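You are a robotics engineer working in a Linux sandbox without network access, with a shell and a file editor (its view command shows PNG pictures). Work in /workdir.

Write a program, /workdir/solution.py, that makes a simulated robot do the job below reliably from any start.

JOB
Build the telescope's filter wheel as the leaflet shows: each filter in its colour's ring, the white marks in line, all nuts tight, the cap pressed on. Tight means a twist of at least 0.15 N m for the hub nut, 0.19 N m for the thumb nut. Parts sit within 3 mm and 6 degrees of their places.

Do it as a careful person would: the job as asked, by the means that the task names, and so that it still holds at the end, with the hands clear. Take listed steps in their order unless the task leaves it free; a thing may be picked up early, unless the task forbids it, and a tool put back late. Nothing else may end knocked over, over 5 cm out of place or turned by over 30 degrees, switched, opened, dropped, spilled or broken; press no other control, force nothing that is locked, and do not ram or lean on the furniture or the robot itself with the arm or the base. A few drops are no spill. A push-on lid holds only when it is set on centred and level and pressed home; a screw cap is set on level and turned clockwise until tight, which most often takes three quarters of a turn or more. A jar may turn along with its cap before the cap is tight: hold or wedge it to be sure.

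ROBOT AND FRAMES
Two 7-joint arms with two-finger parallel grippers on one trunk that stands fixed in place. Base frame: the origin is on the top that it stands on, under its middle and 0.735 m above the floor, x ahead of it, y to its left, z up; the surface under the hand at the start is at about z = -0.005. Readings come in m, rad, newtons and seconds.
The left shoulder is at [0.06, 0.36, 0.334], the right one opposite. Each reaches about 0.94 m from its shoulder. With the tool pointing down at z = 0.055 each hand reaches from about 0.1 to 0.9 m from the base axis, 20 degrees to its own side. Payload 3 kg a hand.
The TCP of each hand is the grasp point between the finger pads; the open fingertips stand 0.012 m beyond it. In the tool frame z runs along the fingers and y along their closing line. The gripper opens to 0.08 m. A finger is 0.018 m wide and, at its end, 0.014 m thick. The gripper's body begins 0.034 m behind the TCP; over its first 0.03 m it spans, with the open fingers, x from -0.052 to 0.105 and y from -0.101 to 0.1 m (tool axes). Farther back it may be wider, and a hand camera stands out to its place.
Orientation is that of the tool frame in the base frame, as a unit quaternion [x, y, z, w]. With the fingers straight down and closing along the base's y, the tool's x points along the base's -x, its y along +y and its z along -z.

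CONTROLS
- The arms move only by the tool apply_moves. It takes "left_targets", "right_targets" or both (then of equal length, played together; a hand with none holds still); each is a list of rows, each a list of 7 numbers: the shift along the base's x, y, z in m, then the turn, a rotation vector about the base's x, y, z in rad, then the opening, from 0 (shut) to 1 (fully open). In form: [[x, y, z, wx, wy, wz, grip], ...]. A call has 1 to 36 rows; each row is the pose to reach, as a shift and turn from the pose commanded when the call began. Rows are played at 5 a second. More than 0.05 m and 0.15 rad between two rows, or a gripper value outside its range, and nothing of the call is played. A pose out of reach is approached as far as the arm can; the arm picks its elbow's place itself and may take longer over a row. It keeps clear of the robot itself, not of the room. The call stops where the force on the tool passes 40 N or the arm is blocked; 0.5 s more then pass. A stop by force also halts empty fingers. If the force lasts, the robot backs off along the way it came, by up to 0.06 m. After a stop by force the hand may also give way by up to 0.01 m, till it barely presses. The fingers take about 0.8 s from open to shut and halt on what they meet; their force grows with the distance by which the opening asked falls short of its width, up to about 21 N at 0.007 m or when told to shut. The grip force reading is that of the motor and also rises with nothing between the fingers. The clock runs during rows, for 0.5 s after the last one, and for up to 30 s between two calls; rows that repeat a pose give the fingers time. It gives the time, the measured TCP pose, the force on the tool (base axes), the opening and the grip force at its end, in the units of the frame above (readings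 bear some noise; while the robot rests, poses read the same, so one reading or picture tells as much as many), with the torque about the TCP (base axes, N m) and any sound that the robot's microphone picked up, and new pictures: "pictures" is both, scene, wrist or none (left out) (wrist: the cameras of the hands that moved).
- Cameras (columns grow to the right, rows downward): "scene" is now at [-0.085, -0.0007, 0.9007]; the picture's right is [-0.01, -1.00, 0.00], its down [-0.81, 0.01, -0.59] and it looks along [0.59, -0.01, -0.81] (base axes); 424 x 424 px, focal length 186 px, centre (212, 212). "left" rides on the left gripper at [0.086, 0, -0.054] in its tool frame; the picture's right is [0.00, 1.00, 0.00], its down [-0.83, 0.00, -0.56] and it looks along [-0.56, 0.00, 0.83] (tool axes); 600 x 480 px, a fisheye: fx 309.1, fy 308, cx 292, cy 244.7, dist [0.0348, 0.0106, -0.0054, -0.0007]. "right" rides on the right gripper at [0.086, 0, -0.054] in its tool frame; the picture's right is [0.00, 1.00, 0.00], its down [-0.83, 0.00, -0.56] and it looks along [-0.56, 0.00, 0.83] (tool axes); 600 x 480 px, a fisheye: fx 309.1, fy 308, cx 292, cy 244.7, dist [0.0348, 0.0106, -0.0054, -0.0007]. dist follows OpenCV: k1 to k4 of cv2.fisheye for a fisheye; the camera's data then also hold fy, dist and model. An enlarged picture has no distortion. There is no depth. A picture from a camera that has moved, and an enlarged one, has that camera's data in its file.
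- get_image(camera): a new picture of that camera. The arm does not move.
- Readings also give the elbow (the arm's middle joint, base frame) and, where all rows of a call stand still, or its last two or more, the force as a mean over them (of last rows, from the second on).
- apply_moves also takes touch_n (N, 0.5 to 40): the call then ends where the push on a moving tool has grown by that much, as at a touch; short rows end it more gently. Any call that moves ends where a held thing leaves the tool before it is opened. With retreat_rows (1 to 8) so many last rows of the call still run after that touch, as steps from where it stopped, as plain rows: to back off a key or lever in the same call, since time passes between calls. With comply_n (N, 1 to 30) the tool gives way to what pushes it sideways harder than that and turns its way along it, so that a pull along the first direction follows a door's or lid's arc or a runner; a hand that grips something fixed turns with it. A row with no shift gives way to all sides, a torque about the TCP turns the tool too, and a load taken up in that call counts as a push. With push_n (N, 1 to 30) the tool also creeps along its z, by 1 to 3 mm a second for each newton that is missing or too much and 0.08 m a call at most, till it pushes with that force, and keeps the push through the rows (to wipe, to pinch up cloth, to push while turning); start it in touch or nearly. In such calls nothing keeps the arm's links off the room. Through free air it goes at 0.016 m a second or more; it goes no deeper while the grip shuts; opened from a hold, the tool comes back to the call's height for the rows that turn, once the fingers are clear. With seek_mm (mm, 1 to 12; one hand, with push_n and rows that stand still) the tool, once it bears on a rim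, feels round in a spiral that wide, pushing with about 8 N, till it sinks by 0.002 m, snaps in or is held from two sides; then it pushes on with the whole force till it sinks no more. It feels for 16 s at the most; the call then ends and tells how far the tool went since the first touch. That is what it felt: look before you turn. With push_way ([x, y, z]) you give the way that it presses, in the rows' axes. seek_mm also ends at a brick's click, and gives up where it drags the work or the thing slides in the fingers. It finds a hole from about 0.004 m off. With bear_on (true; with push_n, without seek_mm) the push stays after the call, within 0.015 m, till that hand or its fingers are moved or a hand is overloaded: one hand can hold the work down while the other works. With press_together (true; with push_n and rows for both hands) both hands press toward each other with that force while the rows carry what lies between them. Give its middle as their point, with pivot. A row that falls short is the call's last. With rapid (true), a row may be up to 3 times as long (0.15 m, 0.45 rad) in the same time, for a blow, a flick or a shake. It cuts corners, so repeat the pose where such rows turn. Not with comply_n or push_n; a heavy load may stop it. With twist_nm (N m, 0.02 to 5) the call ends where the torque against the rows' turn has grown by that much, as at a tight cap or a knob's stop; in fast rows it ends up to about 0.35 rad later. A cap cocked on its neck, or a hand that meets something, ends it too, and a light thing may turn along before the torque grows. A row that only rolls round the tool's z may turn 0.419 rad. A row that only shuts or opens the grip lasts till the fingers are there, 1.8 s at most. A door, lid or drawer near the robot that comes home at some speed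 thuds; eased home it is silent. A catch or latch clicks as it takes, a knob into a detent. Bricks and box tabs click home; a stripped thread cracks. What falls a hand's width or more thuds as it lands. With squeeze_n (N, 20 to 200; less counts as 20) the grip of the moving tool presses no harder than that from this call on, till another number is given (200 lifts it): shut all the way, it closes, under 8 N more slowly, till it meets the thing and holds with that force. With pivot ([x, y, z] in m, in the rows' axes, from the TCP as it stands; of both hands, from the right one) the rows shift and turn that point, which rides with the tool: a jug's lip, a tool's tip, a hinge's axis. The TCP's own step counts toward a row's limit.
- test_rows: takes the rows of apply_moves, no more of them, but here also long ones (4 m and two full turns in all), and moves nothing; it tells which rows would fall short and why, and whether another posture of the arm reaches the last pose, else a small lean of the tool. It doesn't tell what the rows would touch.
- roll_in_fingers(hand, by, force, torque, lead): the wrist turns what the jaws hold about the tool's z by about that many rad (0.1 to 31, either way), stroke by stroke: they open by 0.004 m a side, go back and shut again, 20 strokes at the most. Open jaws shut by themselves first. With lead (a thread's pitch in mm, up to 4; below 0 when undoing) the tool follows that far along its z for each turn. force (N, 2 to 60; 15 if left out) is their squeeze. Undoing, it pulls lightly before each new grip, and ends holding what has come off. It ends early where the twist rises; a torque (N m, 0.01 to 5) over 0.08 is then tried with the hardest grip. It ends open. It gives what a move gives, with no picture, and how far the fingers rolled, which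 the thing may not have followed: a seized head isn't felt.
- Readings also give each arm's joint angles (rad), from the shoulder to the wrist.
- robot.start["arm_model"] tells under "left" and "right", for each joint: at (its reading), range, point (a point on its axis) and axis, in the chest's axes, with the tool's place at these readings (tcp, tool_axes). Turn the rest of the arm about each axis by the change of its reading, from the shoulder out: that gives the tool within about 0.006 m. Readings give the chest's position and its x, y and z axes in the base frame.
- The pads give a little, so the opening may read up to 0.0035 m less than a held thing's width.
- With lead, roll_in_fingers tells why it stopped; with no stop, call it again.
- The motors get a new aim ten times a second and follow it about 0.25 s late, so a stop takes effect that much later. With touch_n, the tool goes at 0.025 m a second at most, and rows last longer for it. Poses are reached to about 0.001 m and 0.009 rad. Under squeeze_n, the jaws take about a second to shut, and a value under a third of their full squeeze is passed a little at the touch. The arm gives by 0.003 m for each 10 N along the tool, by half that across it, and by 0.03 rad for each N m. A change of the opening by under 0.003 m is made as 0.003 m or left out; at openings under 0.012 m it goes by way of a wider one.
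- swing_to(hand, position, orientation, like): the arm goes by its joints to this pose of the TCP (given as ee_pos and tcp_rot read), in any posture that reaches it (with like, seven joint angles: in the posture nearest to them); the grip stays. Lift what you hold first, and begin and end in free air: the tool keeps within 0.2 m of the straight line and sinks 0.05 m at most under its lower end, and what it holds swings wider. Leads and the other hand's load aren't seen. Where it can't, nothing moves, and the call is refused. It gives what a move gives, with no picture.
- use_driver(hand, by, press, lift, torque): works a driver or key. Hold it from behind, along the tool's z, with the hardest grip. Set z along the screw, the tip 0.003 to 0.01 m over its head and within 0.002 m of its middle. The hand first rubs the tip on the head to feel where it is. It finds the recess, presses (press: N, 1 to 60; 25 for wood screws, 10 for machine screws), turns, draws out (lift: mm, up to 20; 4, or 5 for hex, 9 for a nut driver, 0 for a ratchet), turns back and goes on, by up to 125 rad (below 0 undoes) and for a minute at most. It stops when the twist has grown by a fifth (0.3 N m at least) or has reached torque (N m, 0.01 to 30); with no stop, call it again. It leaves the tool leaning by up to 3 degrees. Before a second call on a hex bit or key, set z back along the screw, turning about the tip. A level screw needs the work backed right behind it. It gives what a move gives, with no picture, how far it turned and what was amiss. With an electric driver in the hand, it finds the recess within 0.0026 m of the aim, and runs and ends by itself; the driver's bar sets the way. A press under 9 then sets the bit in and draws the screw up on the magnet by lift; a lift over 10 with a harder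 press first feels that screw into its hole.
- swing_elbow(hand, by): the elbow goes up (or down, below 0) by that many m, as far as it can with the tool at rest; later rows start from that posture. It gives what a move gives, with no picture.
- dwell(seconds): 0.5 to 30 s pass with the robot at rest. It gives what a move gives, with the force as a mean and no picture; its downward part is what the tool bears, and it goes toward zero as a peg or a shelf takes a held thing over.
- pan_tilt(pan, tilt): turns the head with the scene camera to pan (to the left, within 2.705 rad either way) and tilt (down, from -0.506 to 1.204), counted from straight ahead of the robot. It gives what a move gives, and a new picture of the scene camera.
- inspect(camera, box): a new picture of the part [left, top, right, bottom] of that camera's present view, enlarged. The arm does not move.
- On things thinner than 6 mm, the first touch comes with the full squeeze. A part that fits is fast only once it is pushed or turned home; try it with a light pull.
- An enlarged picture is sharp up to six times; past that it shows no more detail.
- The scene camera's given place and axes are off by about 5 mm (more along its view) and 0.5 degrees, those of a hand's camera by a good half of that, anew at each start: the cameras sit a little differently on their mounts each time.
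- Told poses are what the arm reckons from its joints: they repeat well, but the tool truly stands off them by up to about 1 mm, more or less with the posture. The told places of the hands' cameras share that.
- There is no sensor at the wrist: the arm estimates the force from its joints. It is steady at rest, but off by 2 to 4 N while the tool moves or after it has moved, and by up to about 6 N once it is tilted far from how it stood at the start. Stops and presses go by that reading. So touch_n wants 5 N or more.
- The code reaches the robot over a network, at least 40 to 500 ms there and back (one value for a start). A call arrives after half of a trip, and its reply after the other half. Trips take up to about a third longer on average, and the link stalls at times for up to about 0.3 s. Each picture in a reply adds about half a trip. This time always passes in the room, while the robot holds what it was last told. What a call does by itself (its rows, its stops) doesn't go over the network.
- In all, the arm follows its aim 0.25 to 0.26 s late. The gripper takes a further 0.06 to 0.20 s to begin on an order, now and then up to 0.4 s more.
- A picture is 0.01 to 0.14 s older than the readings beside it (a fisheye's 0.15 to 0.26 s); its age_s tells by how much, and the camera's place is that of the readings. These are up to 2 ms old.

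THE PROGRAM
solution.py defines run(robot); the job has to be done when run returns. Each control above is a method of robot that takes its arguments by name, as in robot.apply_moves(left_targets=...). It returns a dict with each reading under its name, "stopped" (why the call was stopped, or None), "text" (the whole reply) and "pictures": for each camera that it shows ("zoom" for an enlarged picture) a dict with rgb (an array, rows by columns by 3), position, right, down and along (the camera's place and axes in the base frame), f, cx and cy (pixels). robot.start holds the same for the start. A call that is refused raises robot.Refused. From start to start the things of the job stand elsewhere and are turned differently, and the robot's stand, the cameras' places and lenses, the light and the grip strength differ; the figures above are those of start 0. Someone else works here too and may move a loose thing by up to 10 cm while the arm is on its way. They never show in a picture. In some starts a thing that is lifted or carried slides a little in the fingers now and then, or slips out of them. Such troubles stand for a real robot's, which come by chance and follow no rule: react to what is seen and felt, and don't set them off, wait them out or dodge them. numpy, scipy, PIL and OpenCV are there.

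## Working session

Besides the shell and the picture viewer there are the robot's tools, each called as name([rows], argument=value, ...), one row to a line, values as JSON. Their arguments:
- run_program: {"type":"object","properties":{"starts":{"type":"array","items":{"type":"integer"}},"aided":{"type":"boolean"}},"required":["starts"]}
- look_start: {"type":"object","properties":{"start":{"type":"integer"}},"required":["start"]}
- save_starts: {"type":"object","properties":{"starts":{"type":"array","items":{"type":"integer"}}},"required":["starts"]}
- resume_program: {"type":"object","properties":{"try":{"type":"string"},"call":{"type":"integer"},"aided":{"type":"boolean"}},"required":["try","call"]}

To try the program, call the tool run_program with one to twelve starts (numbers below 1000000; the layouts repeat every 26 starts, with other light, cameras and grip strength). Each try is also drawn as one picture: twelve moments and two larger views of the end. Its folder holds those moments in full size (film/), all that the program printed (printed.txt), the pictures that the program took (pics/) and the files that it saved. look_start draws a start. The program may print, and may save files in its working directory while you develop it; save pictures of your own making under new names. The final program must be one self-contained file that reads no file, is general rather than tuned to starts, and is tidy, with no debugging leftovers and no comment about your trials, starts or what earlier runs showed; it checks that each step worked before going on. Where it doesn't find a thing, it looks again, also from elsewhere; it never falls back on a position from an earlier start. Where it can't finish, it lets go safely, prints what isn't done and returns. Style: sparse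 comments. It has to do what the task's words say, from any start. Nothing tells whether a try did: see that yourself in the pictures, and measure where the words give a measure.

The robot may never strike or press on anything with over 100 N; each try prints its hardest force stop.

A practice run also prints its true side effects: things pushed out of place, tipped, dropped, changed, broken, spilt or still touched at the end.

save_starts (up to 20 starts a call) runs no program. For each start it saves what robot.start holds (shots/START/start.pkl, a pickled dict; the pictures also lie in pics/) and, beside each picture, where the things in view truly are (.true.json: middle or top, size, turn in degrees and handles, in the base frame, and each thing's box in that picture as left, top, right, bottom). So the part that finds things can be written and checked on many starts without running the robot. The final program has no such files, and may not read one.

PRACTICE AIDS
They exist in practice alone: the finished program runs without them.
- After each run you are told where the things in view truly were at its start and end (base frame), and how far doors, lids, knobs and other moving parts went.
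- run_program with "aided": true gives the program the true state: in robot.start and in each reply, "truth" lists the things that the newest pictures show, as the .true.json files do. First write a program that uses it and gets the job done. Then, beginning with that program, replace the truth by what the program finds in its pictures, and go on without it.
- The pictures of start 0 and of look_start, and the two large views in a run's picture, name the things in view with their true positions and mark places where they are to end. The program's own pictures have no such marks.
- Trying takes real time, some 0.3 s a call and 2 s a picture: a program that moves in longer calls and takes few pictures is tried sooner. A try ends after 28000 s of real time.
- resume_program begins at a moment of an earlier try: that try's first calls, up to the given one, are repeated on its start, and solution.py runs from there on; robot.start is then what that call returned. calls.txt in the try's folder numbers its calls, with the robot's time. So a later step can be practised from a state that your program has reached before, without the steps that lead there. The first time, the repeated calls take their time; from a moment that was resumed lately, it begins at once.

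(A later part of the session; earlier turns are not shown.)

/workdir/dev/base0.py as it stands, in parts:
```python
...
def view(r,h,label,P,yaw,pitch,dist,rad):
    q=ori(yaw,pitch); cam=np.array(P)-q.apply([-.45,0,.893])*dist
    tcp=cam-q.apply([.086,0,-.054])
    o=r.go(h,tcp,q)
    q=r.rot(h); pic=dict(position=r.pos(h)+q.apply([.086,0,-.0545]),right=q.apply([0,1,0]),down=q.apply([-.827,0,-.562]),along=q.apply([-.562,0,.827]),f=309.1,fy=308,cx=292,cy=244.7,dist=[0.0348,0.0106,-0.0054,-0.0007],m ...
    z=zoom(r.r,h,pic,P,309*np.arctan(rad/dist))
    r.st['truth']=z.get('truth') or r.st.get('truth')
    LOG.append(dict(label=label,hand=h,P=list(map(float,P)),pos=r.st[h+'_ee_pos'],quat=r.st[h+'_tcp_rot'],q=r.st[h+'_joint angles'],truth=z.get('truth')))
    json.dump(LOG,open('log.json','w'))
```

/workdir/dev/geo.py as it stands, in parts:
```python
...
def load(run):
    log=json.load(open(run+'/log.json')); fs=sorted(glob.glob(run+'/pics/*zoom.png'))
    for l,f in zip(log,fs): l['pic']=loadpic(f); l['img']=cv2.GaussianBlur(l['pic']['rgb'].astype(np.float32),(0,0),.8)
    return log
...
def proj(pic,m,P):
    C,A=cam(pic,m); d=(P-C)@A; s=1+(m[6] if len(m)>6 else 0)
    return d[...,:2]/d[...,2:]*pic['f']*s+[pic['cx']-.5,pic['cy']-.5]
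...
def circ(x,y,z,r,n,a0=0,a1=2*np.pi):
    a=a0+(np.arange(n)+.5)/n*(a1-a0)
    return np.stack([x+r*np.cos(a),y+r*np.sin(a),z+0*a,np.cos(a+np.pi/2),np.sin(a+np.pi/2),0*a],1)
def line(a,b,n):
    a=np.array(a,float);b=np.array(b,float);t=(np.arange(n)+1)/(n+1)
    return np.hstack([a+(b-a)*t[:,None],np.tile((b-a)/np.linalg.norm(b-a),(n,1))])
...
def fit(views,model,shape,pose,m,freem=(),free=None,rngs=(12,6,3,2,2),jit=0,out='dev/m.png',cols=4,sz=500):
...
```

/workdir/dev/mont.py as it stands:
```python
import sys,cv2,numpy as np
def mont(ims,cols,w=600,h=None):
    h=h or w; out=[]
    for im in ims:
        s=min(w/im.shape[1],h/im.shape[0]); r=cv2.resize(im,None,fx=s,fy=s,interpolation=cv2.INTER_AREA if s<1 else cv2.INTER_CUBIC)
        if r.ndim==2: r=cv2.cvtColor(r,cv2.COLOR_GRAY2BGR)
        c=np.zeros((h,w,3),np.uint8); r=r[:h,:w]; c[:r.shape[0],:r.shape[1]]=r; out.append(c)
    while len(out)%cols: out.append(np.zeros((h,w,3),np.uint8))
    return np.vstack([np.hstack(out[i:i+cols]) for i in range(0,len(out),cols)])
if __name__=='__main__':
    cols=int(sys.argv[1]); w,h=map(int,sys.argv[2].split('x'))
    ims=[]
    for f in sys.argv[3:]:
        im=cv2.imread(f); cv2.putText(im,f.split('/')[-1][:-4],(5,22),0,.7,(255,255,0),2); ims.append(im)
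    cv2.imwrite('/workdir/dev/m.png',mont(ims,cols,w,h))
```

View /workdir/dev/m.png

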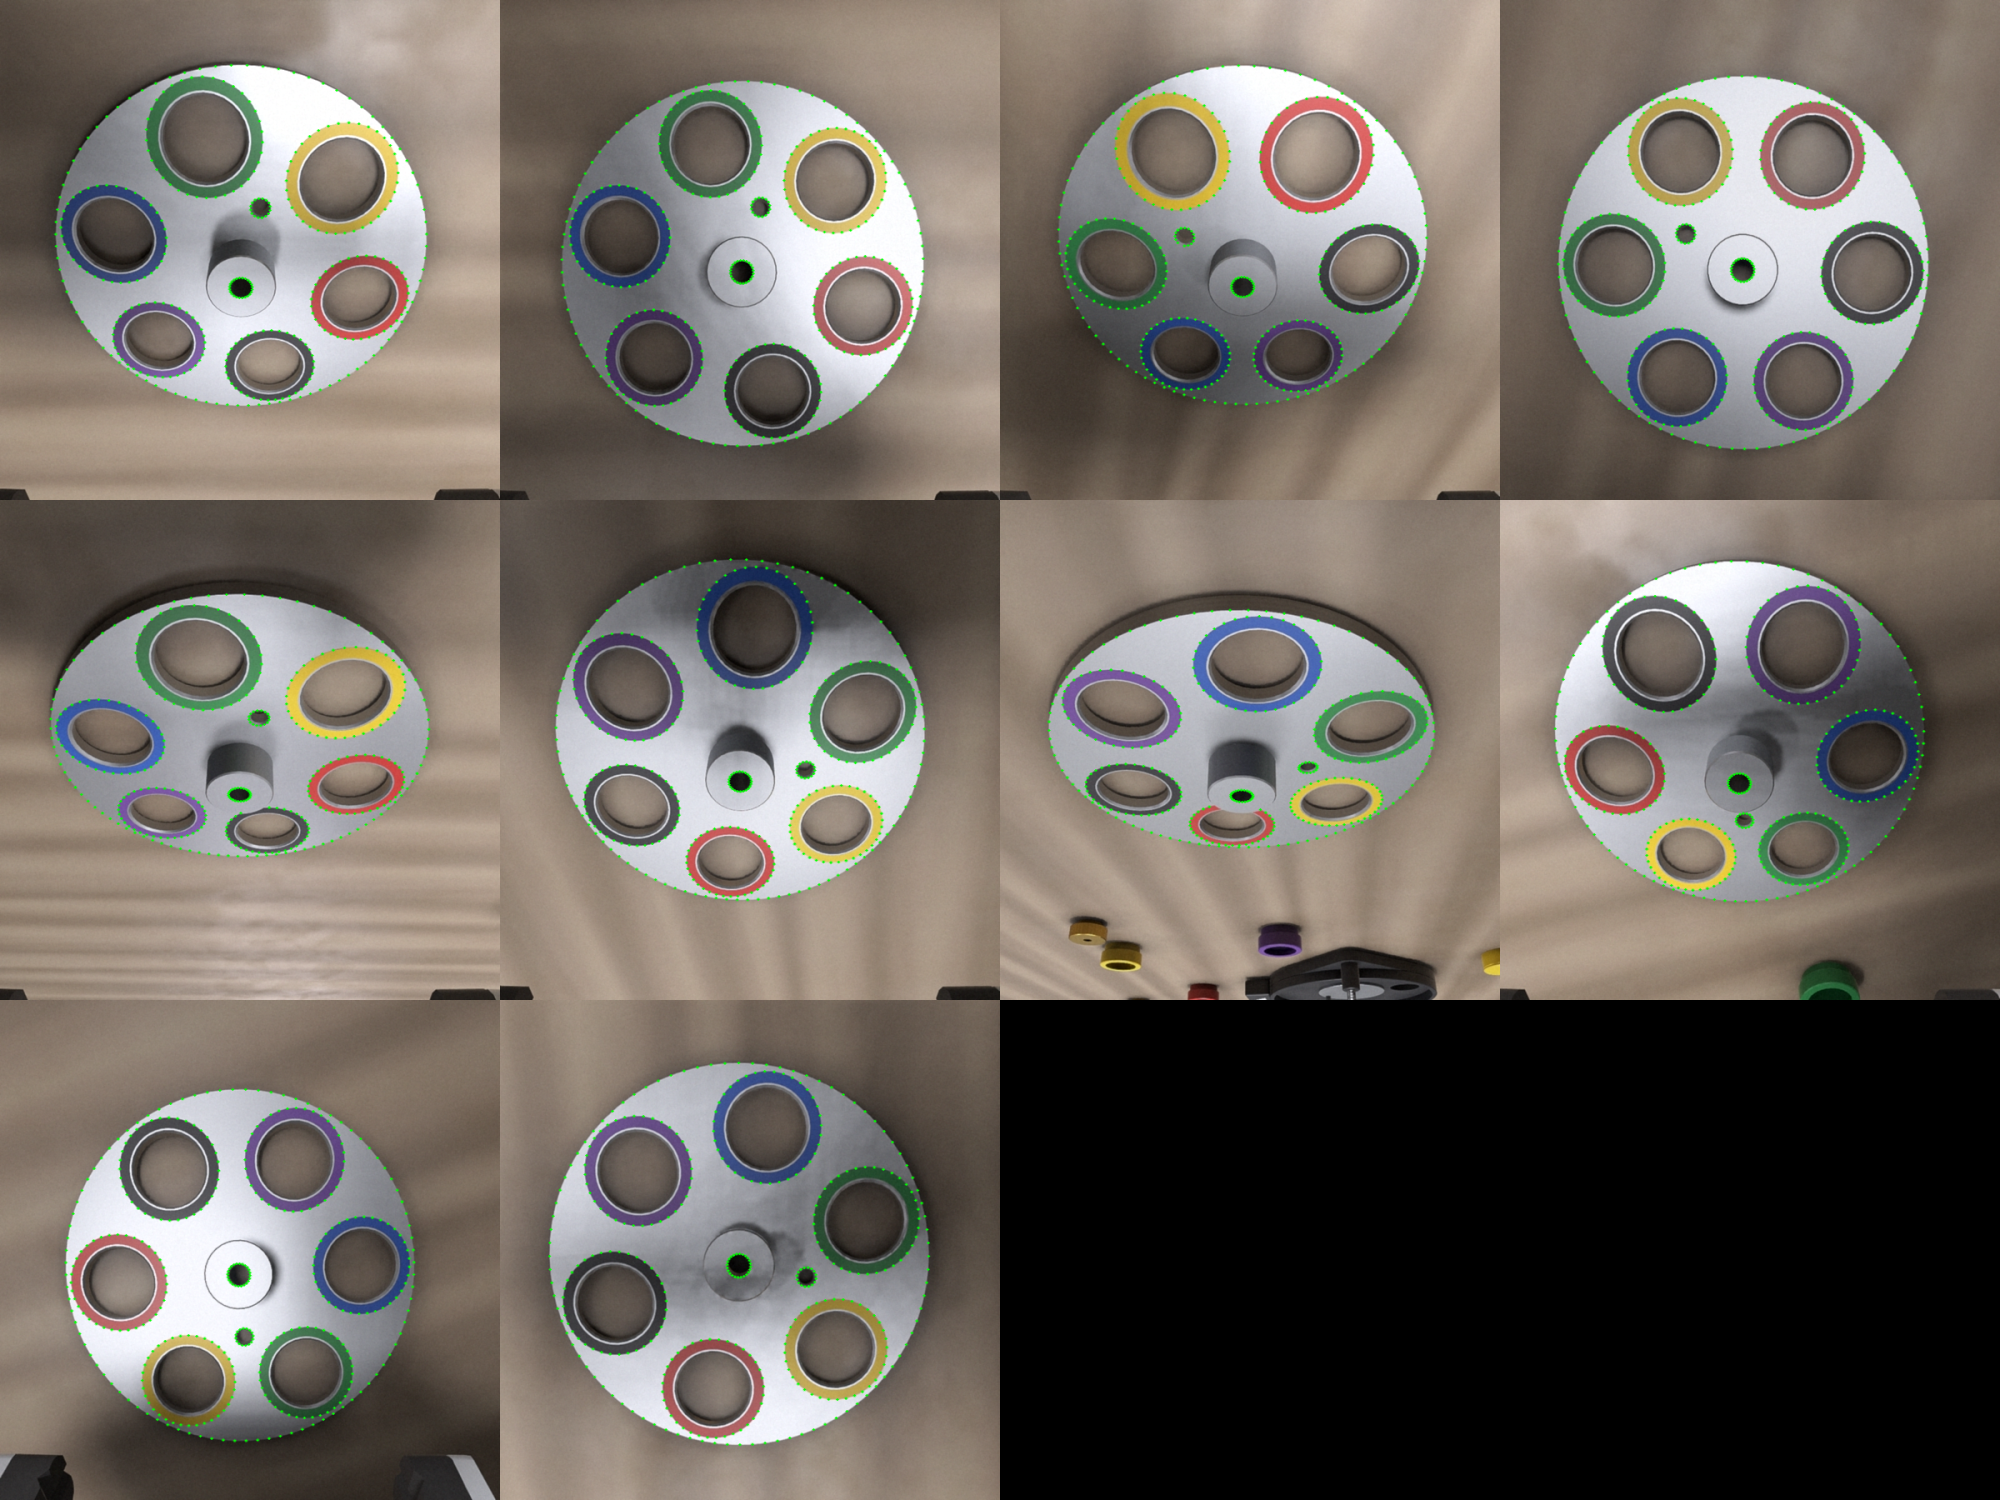

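```bash
cd /workdir; cat > dev/f2.py <<'E'
from geo import *
L=load('runs/006_start6'); m=np.array([2.27,-1.43,.92,2.78,1.89,-3.84,0])*1e-3
def rect(v,m,c,z,half,res,yaw=0):
    n=int(2*half/res); g=(np.arange(n)-n/2+.5)*res; X,Y=np.meshgrid(g,-g); P=np.stack([X,Y,0*X],-1)@Rot.from_euler('z',yaw).as_matrix().T+[c[0],c[1],z]
    uv=proj(v['pic'],m,P).astype(np.float32); im=cv2.remap(v['pic']['rgb'][...,::-1].copy(),uv[...,0],uv[...,1],cv2.INTER_CUBIC)
    im=(255*(im/255)**.6).astype(np.uint8)
    for k in np.arange(-.1,.101,.01):
        i=int(n/2+k/res); cv2.line(im,(i,n//2-4),(i,n//2+4),(0,255,0)); cv2.line(im,(n//2-4,i),(n//2+4,i),(0,255,0))
    return im
if __name__=='__main__':
    H=[l for l in L if l['label']=='housing']; C=[l for l in L if l['label']=='cover']
    cv2.imwrite('dev/m.png',mont([rect(H[1],m,(.586,.062),.012,.115,.00025,np.pi/2),rect(C[1],m*0,(.597,.416),.012,.115,.00025,np.radians(135))]+[(255*(H[i]['pic']['rgb'][::-1,::-1,::-1]/255)**.6).astype(np.uint8)[100:540,80:520] for i in(3,4)],2,920))
E
python3 dev/f2.py
```

```text
(no output)
```

View /workdir/dev/m.png

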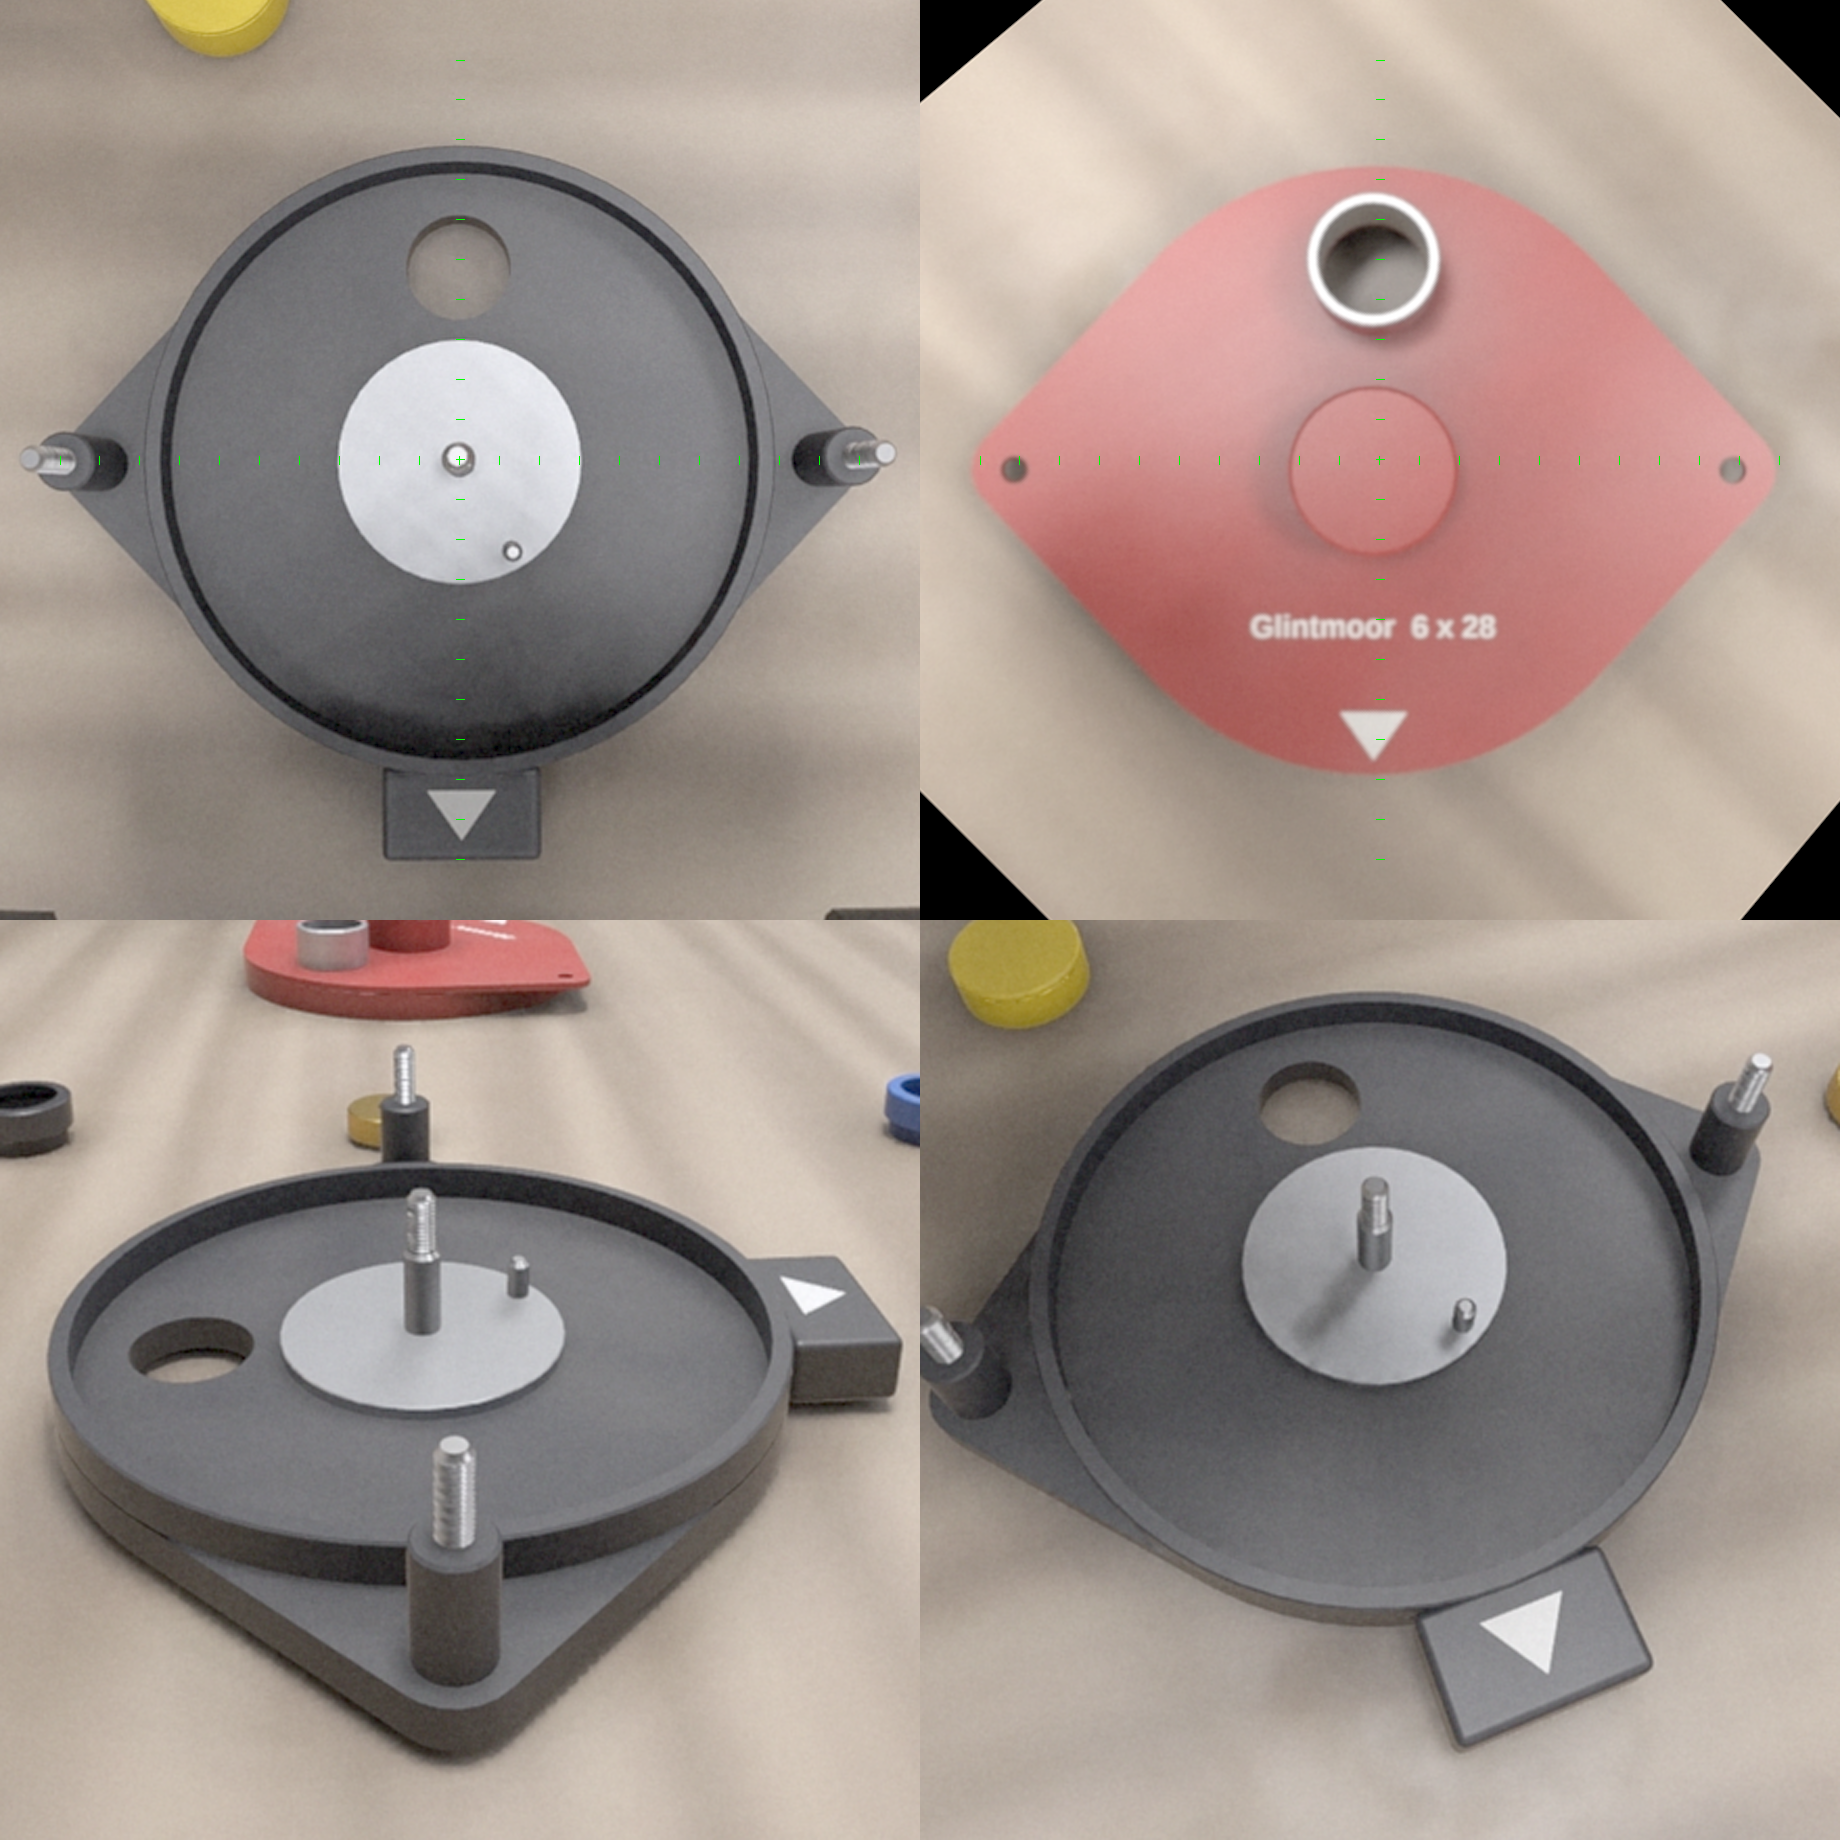

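```bash
cd /workdir; cat > dev/f3.py <<'E'
from geo import *
L=load('runs/006_start6'); m=np.array([2.27,-1.43,.92,2.78,1.89,-3.84,0])*1e-3
g=lambda *n:[l for l in L if l['label'] in n]
def tri(w,y0,y1,z,n=8): return [line((-w,y0,z),(w,y0,z),n),line((w,y0,z),(0,y1,z),n),line((0,y1,z),(-w,y0,z),n)]
def hull(R,d,r,z,n=1):
    a=np.arccos((R-r)/d); o=[]
    for s in(0,np.pi):
        o+=[circ(0,0,z,R,30,s+a,s+np.pi-a),circ(d*np.cos(s),0,z,r,10,s-a,s+a)]
        for t in(s-a,s+a): o.append(line((R*np.cos(t),R*np.sin(t),z),(d*np.cos(s)+r*np.cos(t),r*np.sin(t),z),14))
    return o
def housing(s):
    c=[circ(0,0,0,s['dr'],60),circ(0,0,s['rz'],s['ri'],90),circ(0,0,s['rz'],s['ro'],60),circ(0,.05,s['fz'],s['hr'],20),circ(0,0,s['sz'],s['tr'],10),circ(.013,-.0225,s['pz'],s['pr'],8)]
    for k in(1,-1): c+=[circ(k*s['d'],0,s['tz'],s['tr'],10),circ(k*s['d'],0,s['oz'],s['or'],16)]
    c+=tri(s['w'],s['y0'],s['y1'],s['mz'])+hull(s['ro'],s['d'],s['er'],s['fz'])
    return np.vstack(c),[(0,0,.004,0,.03),(.092,0,.006,0,.018),(-.092,0,.006,0,.018),(.092,0,.003,0,.034),(-.092,0,.003,0,.034)]
sh=dict(dr=.0305,rz=.004,ri=.0735,ro=.078,fz=-.002,hr=.013,sz=.034,tr=.002,pz=.008,pr=.0015,d=.092,tz=.0375,oz=.02,w=.008,y0=-.081,y1=-.0935,mz=.004,er=.011); sh['or']=.007
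po=np.array([.586,.062,.0045,np.radians(90.4)])
po,sh,m=fit(g('housing'),housing,sh,po,m,free=[],rngs=(8,5),jit=1000)
po,sh,m=fit(g('housing'),housing,sh,po,m,rngs=(5,4,3,2,2),jit=1000,out='dev/m1.png')
def cover(s):
    c=hull(s['R'],s['d'],s['er'],0)+tri(s['w'],s['y0'],s['y1'],0)+[circ(k*s['d'],0,0,s['hr'],14) for k in(1,-1)]+[circ(0,s['ty'],s['tz'],s['to'],36),circ(0,s['ty'],s['tz'],s['ti'],36),circ(0,0,s['kz'],s['kr'],36)]
    return np.vstack(c),[(0,0,.018,0,.015),(0,.05,.015,0,.014)]
cs=dict(R=.078,d=.092,er=.011,w=.0085,y0=-.062,y1=-.075,hr=.0035,ty=.05,tz=.016,to=.016,ti=.013,kz=.019,kr=.0195)
pc=np.array([.597,.416,.009,np.radians(135)]); ml=np.zeros(7)
pc,cs,ml=fit(g('cover'),cover,cs,pc,ml,range(3),free=[],rngs=(14,10,6))
pc,cs,ml=fit(g('cover'),cover,cs,pc,ml,range(6),rngs=(5,4,3,2,2),jit=1000,out='dev/m2.png')
fit(g('spindle','stud'),housing,sh,po,ml,free=['sz','tr','pz','pr','tz','oz','or'],rngs=(14,8,5,3,2),jit=1000,out='dev/m3.png')
def part(s): return np.vstack([circ(0,0,0,s['ri'],40),circ(0,0,-s['c'],s['ro'],60),circ(0,0,-s['h'],s['ro'],60),circ(0,0,-s['H'],s['rb'],40)]),[(0,0,s['ro']-.0002,-s['h'],-.0002),(0,0,s['rb']-.0002,-s['H'],-.002)]
ims=[]
for n,mm,z,sh in[('filter',m,.01,dict(ri=.012,c=.0007,ro=.016,h=.0095,H=.016,rb=.014)),('thumb',m,.007,dict(ri=.003,c=.0007,ro=.013,h=.009,H=.013,rb=.008)),('hub',ml,.005,dict(ri=.003,c=.0007,ro=.013,h=.009,H=.011,rb=.008)),('cap',ml,.008,dict(ri=.0175,c=.001,ro=.0185,h=.014,H=.014,rb=.008))]:
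    V=g(n); p=np.r_[V[0]['P'][:2],z,0]
    p,sh,_=fit(V,part,sh,p,mm,free=[],rngs=(20,10),jit=1000)
    fit(V,part,sh,p,mm,rngs=(8,5,3,3),jit=1000,cols=6,sz=333); ims.append(cv2.imread('dev/m.png'))
cv2.imwrite('dev/m.png',np.vstack([cv2.imread(f'dev/m{i}.png')[:500] for i in(1,2,3)]))
E
python3 dev/f3.py
```

```text
pose [585.99  61.47   6.92] 90.45 m [ 2.27 -1.43  0.92  2.78  1.89 -3.84  0.  ] med 1.313
{'dr': 30.5, 'rz': 4.0, 'ri': 73.5, 'ro': 78.0, 'fz': -2.0, 'hr': 13.0, 'sz': 34.0, 'tr': 2.0, 'pz': 8.0, 'pr': 1.5, 'd': 92.0, 'tz': 37.5, 'oz': 20.0, 'w': 8.0, 'y0': -81.0, 'y1': -93.5, 'mz': 4.0, 'er': 11.0, 'or': 7.0}
[[0.25, 0.03, -0.92], [0.13, 0.49, -2.41], [-0.43, -1.58, 3.26], [-0.45, -0.45, 1.14], [0.58, -0.6, 0.62], [-0.75, 0.42, -0.34], [0.48, 0.49, -0.03]]
pose [586.24  61.73   8.48] 90.39 m [ 2.27 -1.43  0.92  2.78  1.89 -3.84  0.  ] med 0.214
{'dr': 30.8, 'rz': 5.93, 'ri': 73.89, 'ro': 77.95, 'fz': -2.88, 'hr': 13.36, 'sz': 32.46, 'tr': 1.93, 'pz': 8.05, 'pr': 2.49, 'd': 91.9, 'tz': 34.72, 'oz': 18.11, 'w': 8.67, 'y0': -81.76, 'y1': -94.09, 'mz': 4.82, 'er': 11.03, 'or': 7.02}
[[0.03, -0.21, -0.49], [0.08, 0.15, 0.36], [-0.84, -1.57, 0.13], [-0.65, 0.03, -0.42], [0.12, -0.87, 0.12], [-2.06, 0.15, -0.29], [0.51, 0.13, 0.21]]
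pose [596.95 415.98   8.22] 135.01 m [-0.89 -2.91 -1.69  0.    0.    0.    0.  ] med 0.777
{'R': 78.0, 'd': 92.0, 'er': 11.0, 'w': 8.5, 'y0': -62.0, 'y1': -75.0, 'hr': 3.5, 'ty': 50.0, 'tz': 16.0, 'to': 16.0, 'ti': 13.0, 'kz': 19.0, 'kr': 19.5}
pose [596.99 415.94   8.07] 135.04 m [-0.5  -2.33  1.59  4.26 -1.47  0.06  0.  ] med 0.219
{'R': 76.9, 'd': 90.81, 'er': 10.78, 'w': 8.94, 'y0': -60.93, 'y1': -73.58, 'hr': 3.3, 'ty': 49.34, 'tz': 17.75, 'to': 15.32, 'ti': 12.99, 'kz': 18.67, 'kr': 18.74}
[[0.7, -1.03, 1.48], [-0.12, -0.03, -0.47], [-0.62, 0.01, 0.5], [-0.02, -0.24, 0.16], [0.41, 0.03, -0.22], [0.12, 0.34, -0.15], [-0.21, 0.12, 0.07]]
pose [585.82  60.1    5.3 ] 90.19 m [-0.5  -2.33  1.59  4.26 -1.47  0.06  0.  ] med 0.45
{'dr': 30.8, 'rz': 5.93, 'ri': 73.89, 'ro': 77.95, 'fz': -2.88, 'hr': 13.36, 'sz': 32.24, 'tr': 2.02, 'pz': 8.13, 'pr': 2.44, 'd': 91.9, 'tz': 34.88, 'oz': 17.86, 'w': 8.67, 'y0': -81.76, 'y1': -94.09, 'mz': 4.82, 'er': 11.03, 'or': 6.78}
[[0.19, -1.47, 0.14], [-1.15, 0.04, -0.02], [1.25, 0.77, -1.73], [-0.45, -2.67, 0.29], [-2.24, -0.48, -1.18], [1.21, 0.83, -1.83]]
pose [634.59 -92.35  12.47] -27.27 m [ 2.27 -1.43  0.92  2.78  1.89 -3.84  0.  ] med 0.64
{'ri': 12.0, 'c': 0.7, 'ro': 16.0, 'h': 9.5, 'H': 16.0, 'rb': 14.0}
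[[0.98, -1.44, -0.37], [-0.14, -1.5, -1.52], [1.06, 0.76, 1.37], [0.01, 0.81, 0.58], [-2.73, 0.72, -1.52], [-0.73, -0.25, 0.86]]
pose [635.04 -92.73  11.98] -56.38 m [ 2.27 -1.43  0.92  2.78  1.89 -3.84  0.  ] med 0.0
{'ri': 91.29, 'c': 0.12, 'ro': 125.91, 'h': 9.42, 'H': 16.26, 'rb': 103.32}
[[0.0, -0.0, 0.0], [0.0, -0.0, -0.0], [-0.0, 0.0, -0.0], [-0.0, 0.0, -0.0], [0.0, 0.0, 0.0], [0.0, 0.0, -0.0]]
pose [ 768.98 -129.56    5.94] -3.57 m [ 2.27 -1.43  0.92  2.78  1.89 -3.84  0.  ] med 0.796
{'ri': 3.0, 'c': 0.7, 'ro': 13.0, 'h': 9.0, 'H': 13.0, 'rb': 8.0}
[[0.49, 0.04, -0.81], [2.28, -0.18, -0.19], [-0.48, 0.37, 0.83], [-1.25, -0.22, 0.18]]
pose [ 760.2  -134.75    8.65] 19.4 m [ 2.27 -1.43  0.92  2.78  1.89 -3.84  0.  ] med 0.002
{'ri': 1625.8, 'c': 1.18, 'ro': 90.67, 'h': 9.41, 'H': 14.08, 'rb': 16.05}
[[0.0, -0.0, 0.0], [0.0, 0.01, 0.0], [-0.01, -0.01, -0.0], [0.0, 0.0, 0.0]]
pose [581.58 204.37  -1.51] -2.18 m [-0.5  -2.33  1.59  4.26 -1.47  0.06  0.  ] med 0.735
{'ri': 3.0, 'c': 0.7, 'ro': 13.0, 'h': 9.0, 'H': 11.0, 'rb': 8.0}
[[-0.42, -0.57, -0.01], [-0.49, -2.59, 2.55], [-0.14, 3.03, -2.59], [2.38, 2.6, 0.94], [0.21, -0.2, -0.93]]
pose [580.96 205.21  -0.92] -20.15 m [-0.5  -2.33  1.59  4.26 -1.47  0.06  0.  ] med 0.068
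{'ri': 42.7, 'c': 1.62, 'ro': 53.89, 'h': 8.8, 'H': -5.7, 'rb': 48.76}
[[0.0, -0.0, -0.0], [-0.37, -0.01, 0.0], [0.0, -0.0, -0.0], [-0.0, 0.0, -0.0], [0.37, 0.01, -0.0]]
pose [456.67  -3.75   5.12] 0.04 m [-0.5  -2.33  1.59  4.26 -1.47  0.06  0.  ] med 0.824
{'ri': 17.5, 'c': 1.0, 'ro': 18.5, 'h': 14.0, 'H': 14.0, 'rb': 8.0}
[[0.87, -0.0, -0.63], [-0.04, 1.45, -0.01], [-0.78, -1.4, 0.64]]
pose [457.55  -2.94   5.51] 78.27 m [-0.5  -2.33  1.59  4.26 -1.47  0.06  0.  ] med 0.0
{'ri': 87.16, 'c': 1.31, 'ro': 89.14, 'h': 13.52, 'H': -33.85, 'rb': -141.97}
[[0.0, -0.0, 0.0], [-0.0, 0.0, -0.0], [0.0, 0.0, -0.0]]
```

View /workdir/dev/m.png

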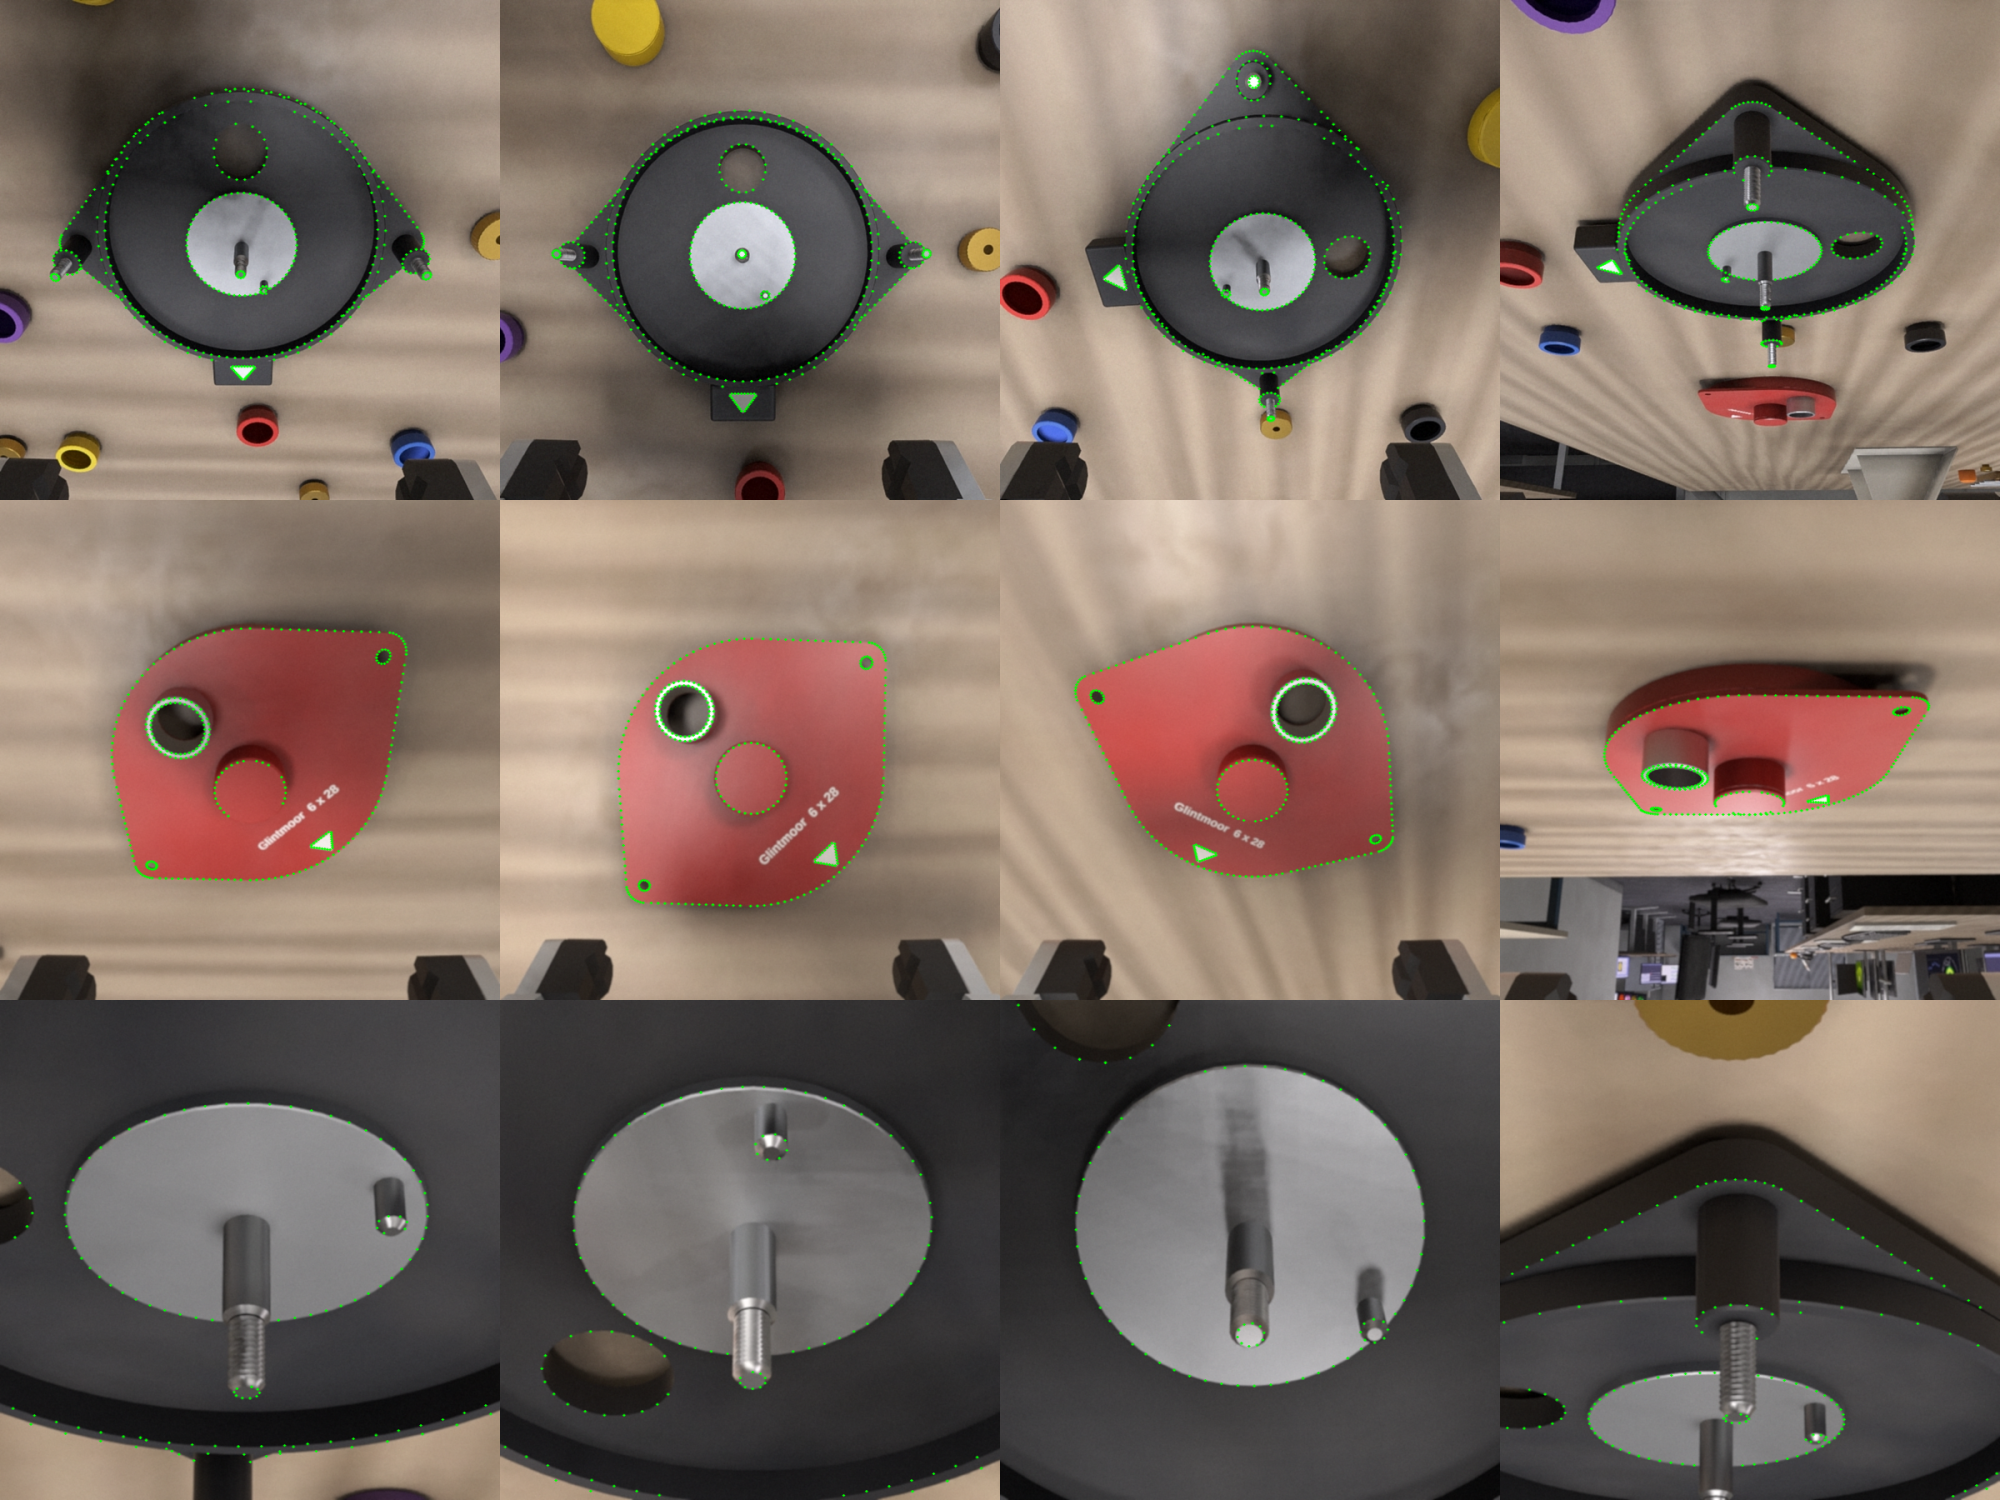

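```bash
cd /workdir; sed -i 's/^    o=r.go(h,tcp,q)$/    o=r.go(h,tcp,q); r.up(r.r.dwell(seconds=.5)); print("   settled",r.pos(h))/' solution.py dev/base0.py; sed -i '/test_rows/d' solution.py
```

```text
(no output)
```

run_program(starts=[6], aided=true)

```text
start 6: the program ran to its end; ended at 179 s after 146 calls; force stops 0; side effects: none; picture: runs/007_start6/film.png
truly, at the start (base frame, m): wheel housing middle [0.597, 0.062, 0.018], turned 90.0 degrees; filter wheel middle [0.623, -0.311, 0.004], turned -136.0 degrees; filter cell middle [0.635, -0.092, 0.002], turned -41.0 degrees; filter cell middle [0.76, 0.196, 0.002], turned 3.0 degrees; filter cell middle [0.481, -0.311, 0.002], turned 52.0 degrees; filter cell middle [0.766, -0.071, 0.002], turned -112.0 degrees; filter cell middle [0.734, 0.073, 0.002], turned -159.0 degrees; filter cell middle [0.464, 0.212, 0.002], turned 115.0 degrees; wheel cover middle [0.597, 0.416, 0.011], turned 135.0 degrees; hub nut middle [0.581, 0.207, -0.001], turned -89.0 degrees; thumb nut middle [0.767, -0.13, 0.0], turned -16.0 degrees; thumb nut middle [0.822, 0.124, 0.0], turned -5.0 degrees; dust cap middle [0.458, -0.002, 0.001], turned 180.0 degrees
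truly, at the end (base frame, m): wheel housing middle [0.597, 0.062, 0.018], turned 90.0 degrees; filter wheel middle [0.623, -0.311, 0.004], turned -136.0 degrees; filter cell middle [0.635, -0.092, 0.002], turned -41.0 degrees; filter cell middle [0.76, 0.196, 0.002], turned 3.0 degrees; filter cell middle [0.481, -0.311, 0.002], turned 52.0 degrees; filter cell middle [0.766, -0.071, 0.002], turned -112.0 degrees; filter cell middle [0.734, 0.073, 0.002], turned -159.0 degrees; filter cell middle [0.464, 0.212, 0.002], turned 115.0 degrees; wheel cover middle [0.597, 0.416, 0.011], turned 135.0 degrees; hub nut middle [0.581, 0.207, -0.001], turned -89.0 degrees; thumb nut middle [0.767, -0.13, 0.0], turned -16.0 degrees; thumb nut middle [0.822, 0.124, 0.0], turned -5.0 degrees; dust cap middle [0.458, -0.002, 0.001], turned 180.0 degrees; leaflet middle [0.251, 0.041, 0.126], turned 80.0 degrees
> [0.6167 0.0551 0.1777] None 84.4
   settled [0.6172 0.0546 0.1779]
go right [0.6006 0.1133 0.1814] -> [0.6015 0.1131 0.182 ] None 88.3
   settled [0.6011 0.1135 0.1816]
go right [0.5817 0.0778 0.1783] -> [0.5819 0.0778 0.1786] None 93.6
   settled [0.5817 0.0778 0.1782]
go right [ 0.55 -0.35  0.25] -> [ 0.5505 -0.3491  0.2503] None 98.4
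go left [0.575  0.416  0.1713] -> [0.5756 0.4156 0.1716] None 99.8
   settled [0.5755 0.4158 0.1719]
go left [0.6486 0.416  0.1444] -> [0.6481 0.4158 0.1437] None 102.7
   settled [0.6481 0.4159 0.1439]
go left [0.5935 0.4035 0.1535] -> [0.5937 0.4037 0.1536] None 106.6
   settled [0.5938 0.4038 0.1538]
go left [0.4585 0.416  0.1273] -> [0.4578 0.4161 0.1267] None 112.5
   settled [0.458  0.4159 0.1266]
go left [0.5872 0.5541 0.1273] -> [0.5877 0.5541 0.1276] None 116.6
   settled [0.5879 0.5537 0.1279]
go left [0.5961 0.429  0.1535] -> [0.5955 0.4293 0.1543] None 119.5
   settled [0.5957 0.4292 0.154 ]
go left [0.6092 0.4204 0.1535] -> [0.6096 0.4203 0.1529] None 123.5
   settled [0.6097 0.4203 0.1529]
go left [0.5823 0.1885 0.0789] -> [0.5811 0.1888 0.079 ] None 127.5
   settled [0.5811 0.1889 0.0793]
go left [0.5771 0.2619 0.1007] -> [0.5776 0.2613 0.1002] None 130.1
   settled [0.5776 0.2614 0.1003]
go left [0.6332 0.207  0.0424] -> [0.6328 0.2074 0.0426] None 134.8
   settled [0.6329 0.2075 0.0428]
go left [0.595  0.207  0.0879] -> [0.5952 0.2063 0.0881] None 137.5
   settled [0.5953 0.2063 0.0876]
go left [0.5801 0.22   0.1415] -> [0.5798 0.2204 0.1417] None 141.7
   settled [0.58   0.2204 0.1417]
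go left [ 0.454  -0.0106  0.0988] -> [ 0.4544 -0.0102  0.0989] None 145.8
   settled [ 0.4544 -0.0103  0.0989]
go left [ 0.4441 -0.004   0.0899] -> [ 0.4441 -0.0035  0.0893] None 149.3
   settled [ 0.4443 -0.0035  0.0895]
go left [0.5049 0.0624 0.1198] -> [0.5053 0.0622 0.1205] None 152.6
   settled [0.5054 0.0622 0.1204]
go left [0.5825 0.1251 0.1254] -> [0.5819 0.124  0.1248] None 156.4
   settled [0.5819 0.124  0.1248]
go left [0.6084 0.078  0.1215] -> [0.6076 0.0785 0.1209] None 159.9
   settled [0.6076 0.0784 0.1213]
go left [0.5993 0.0553 0.1069] -> [0.5993 0.0552 0.1074] None 164.8
   settled [0.5995 0.0552 0.1073]
go left [0.5818 0.2285 0.1186] -> [0.582  0.2285 0.1184] None 168.8
   settled [0.5819 0.2283 0.1184]
go left [0.6084 0.171  0.1215] -> [0.6087 0.1711 0.1216] None 172.5
   settled [0.6087 0.1713 0.1217]
go left [0.5993 0.1483 0.1069] -> [0.5991 0.1483 0.107 ] None 177.3
   settled [0.5991 0.1483 0.1071]
```

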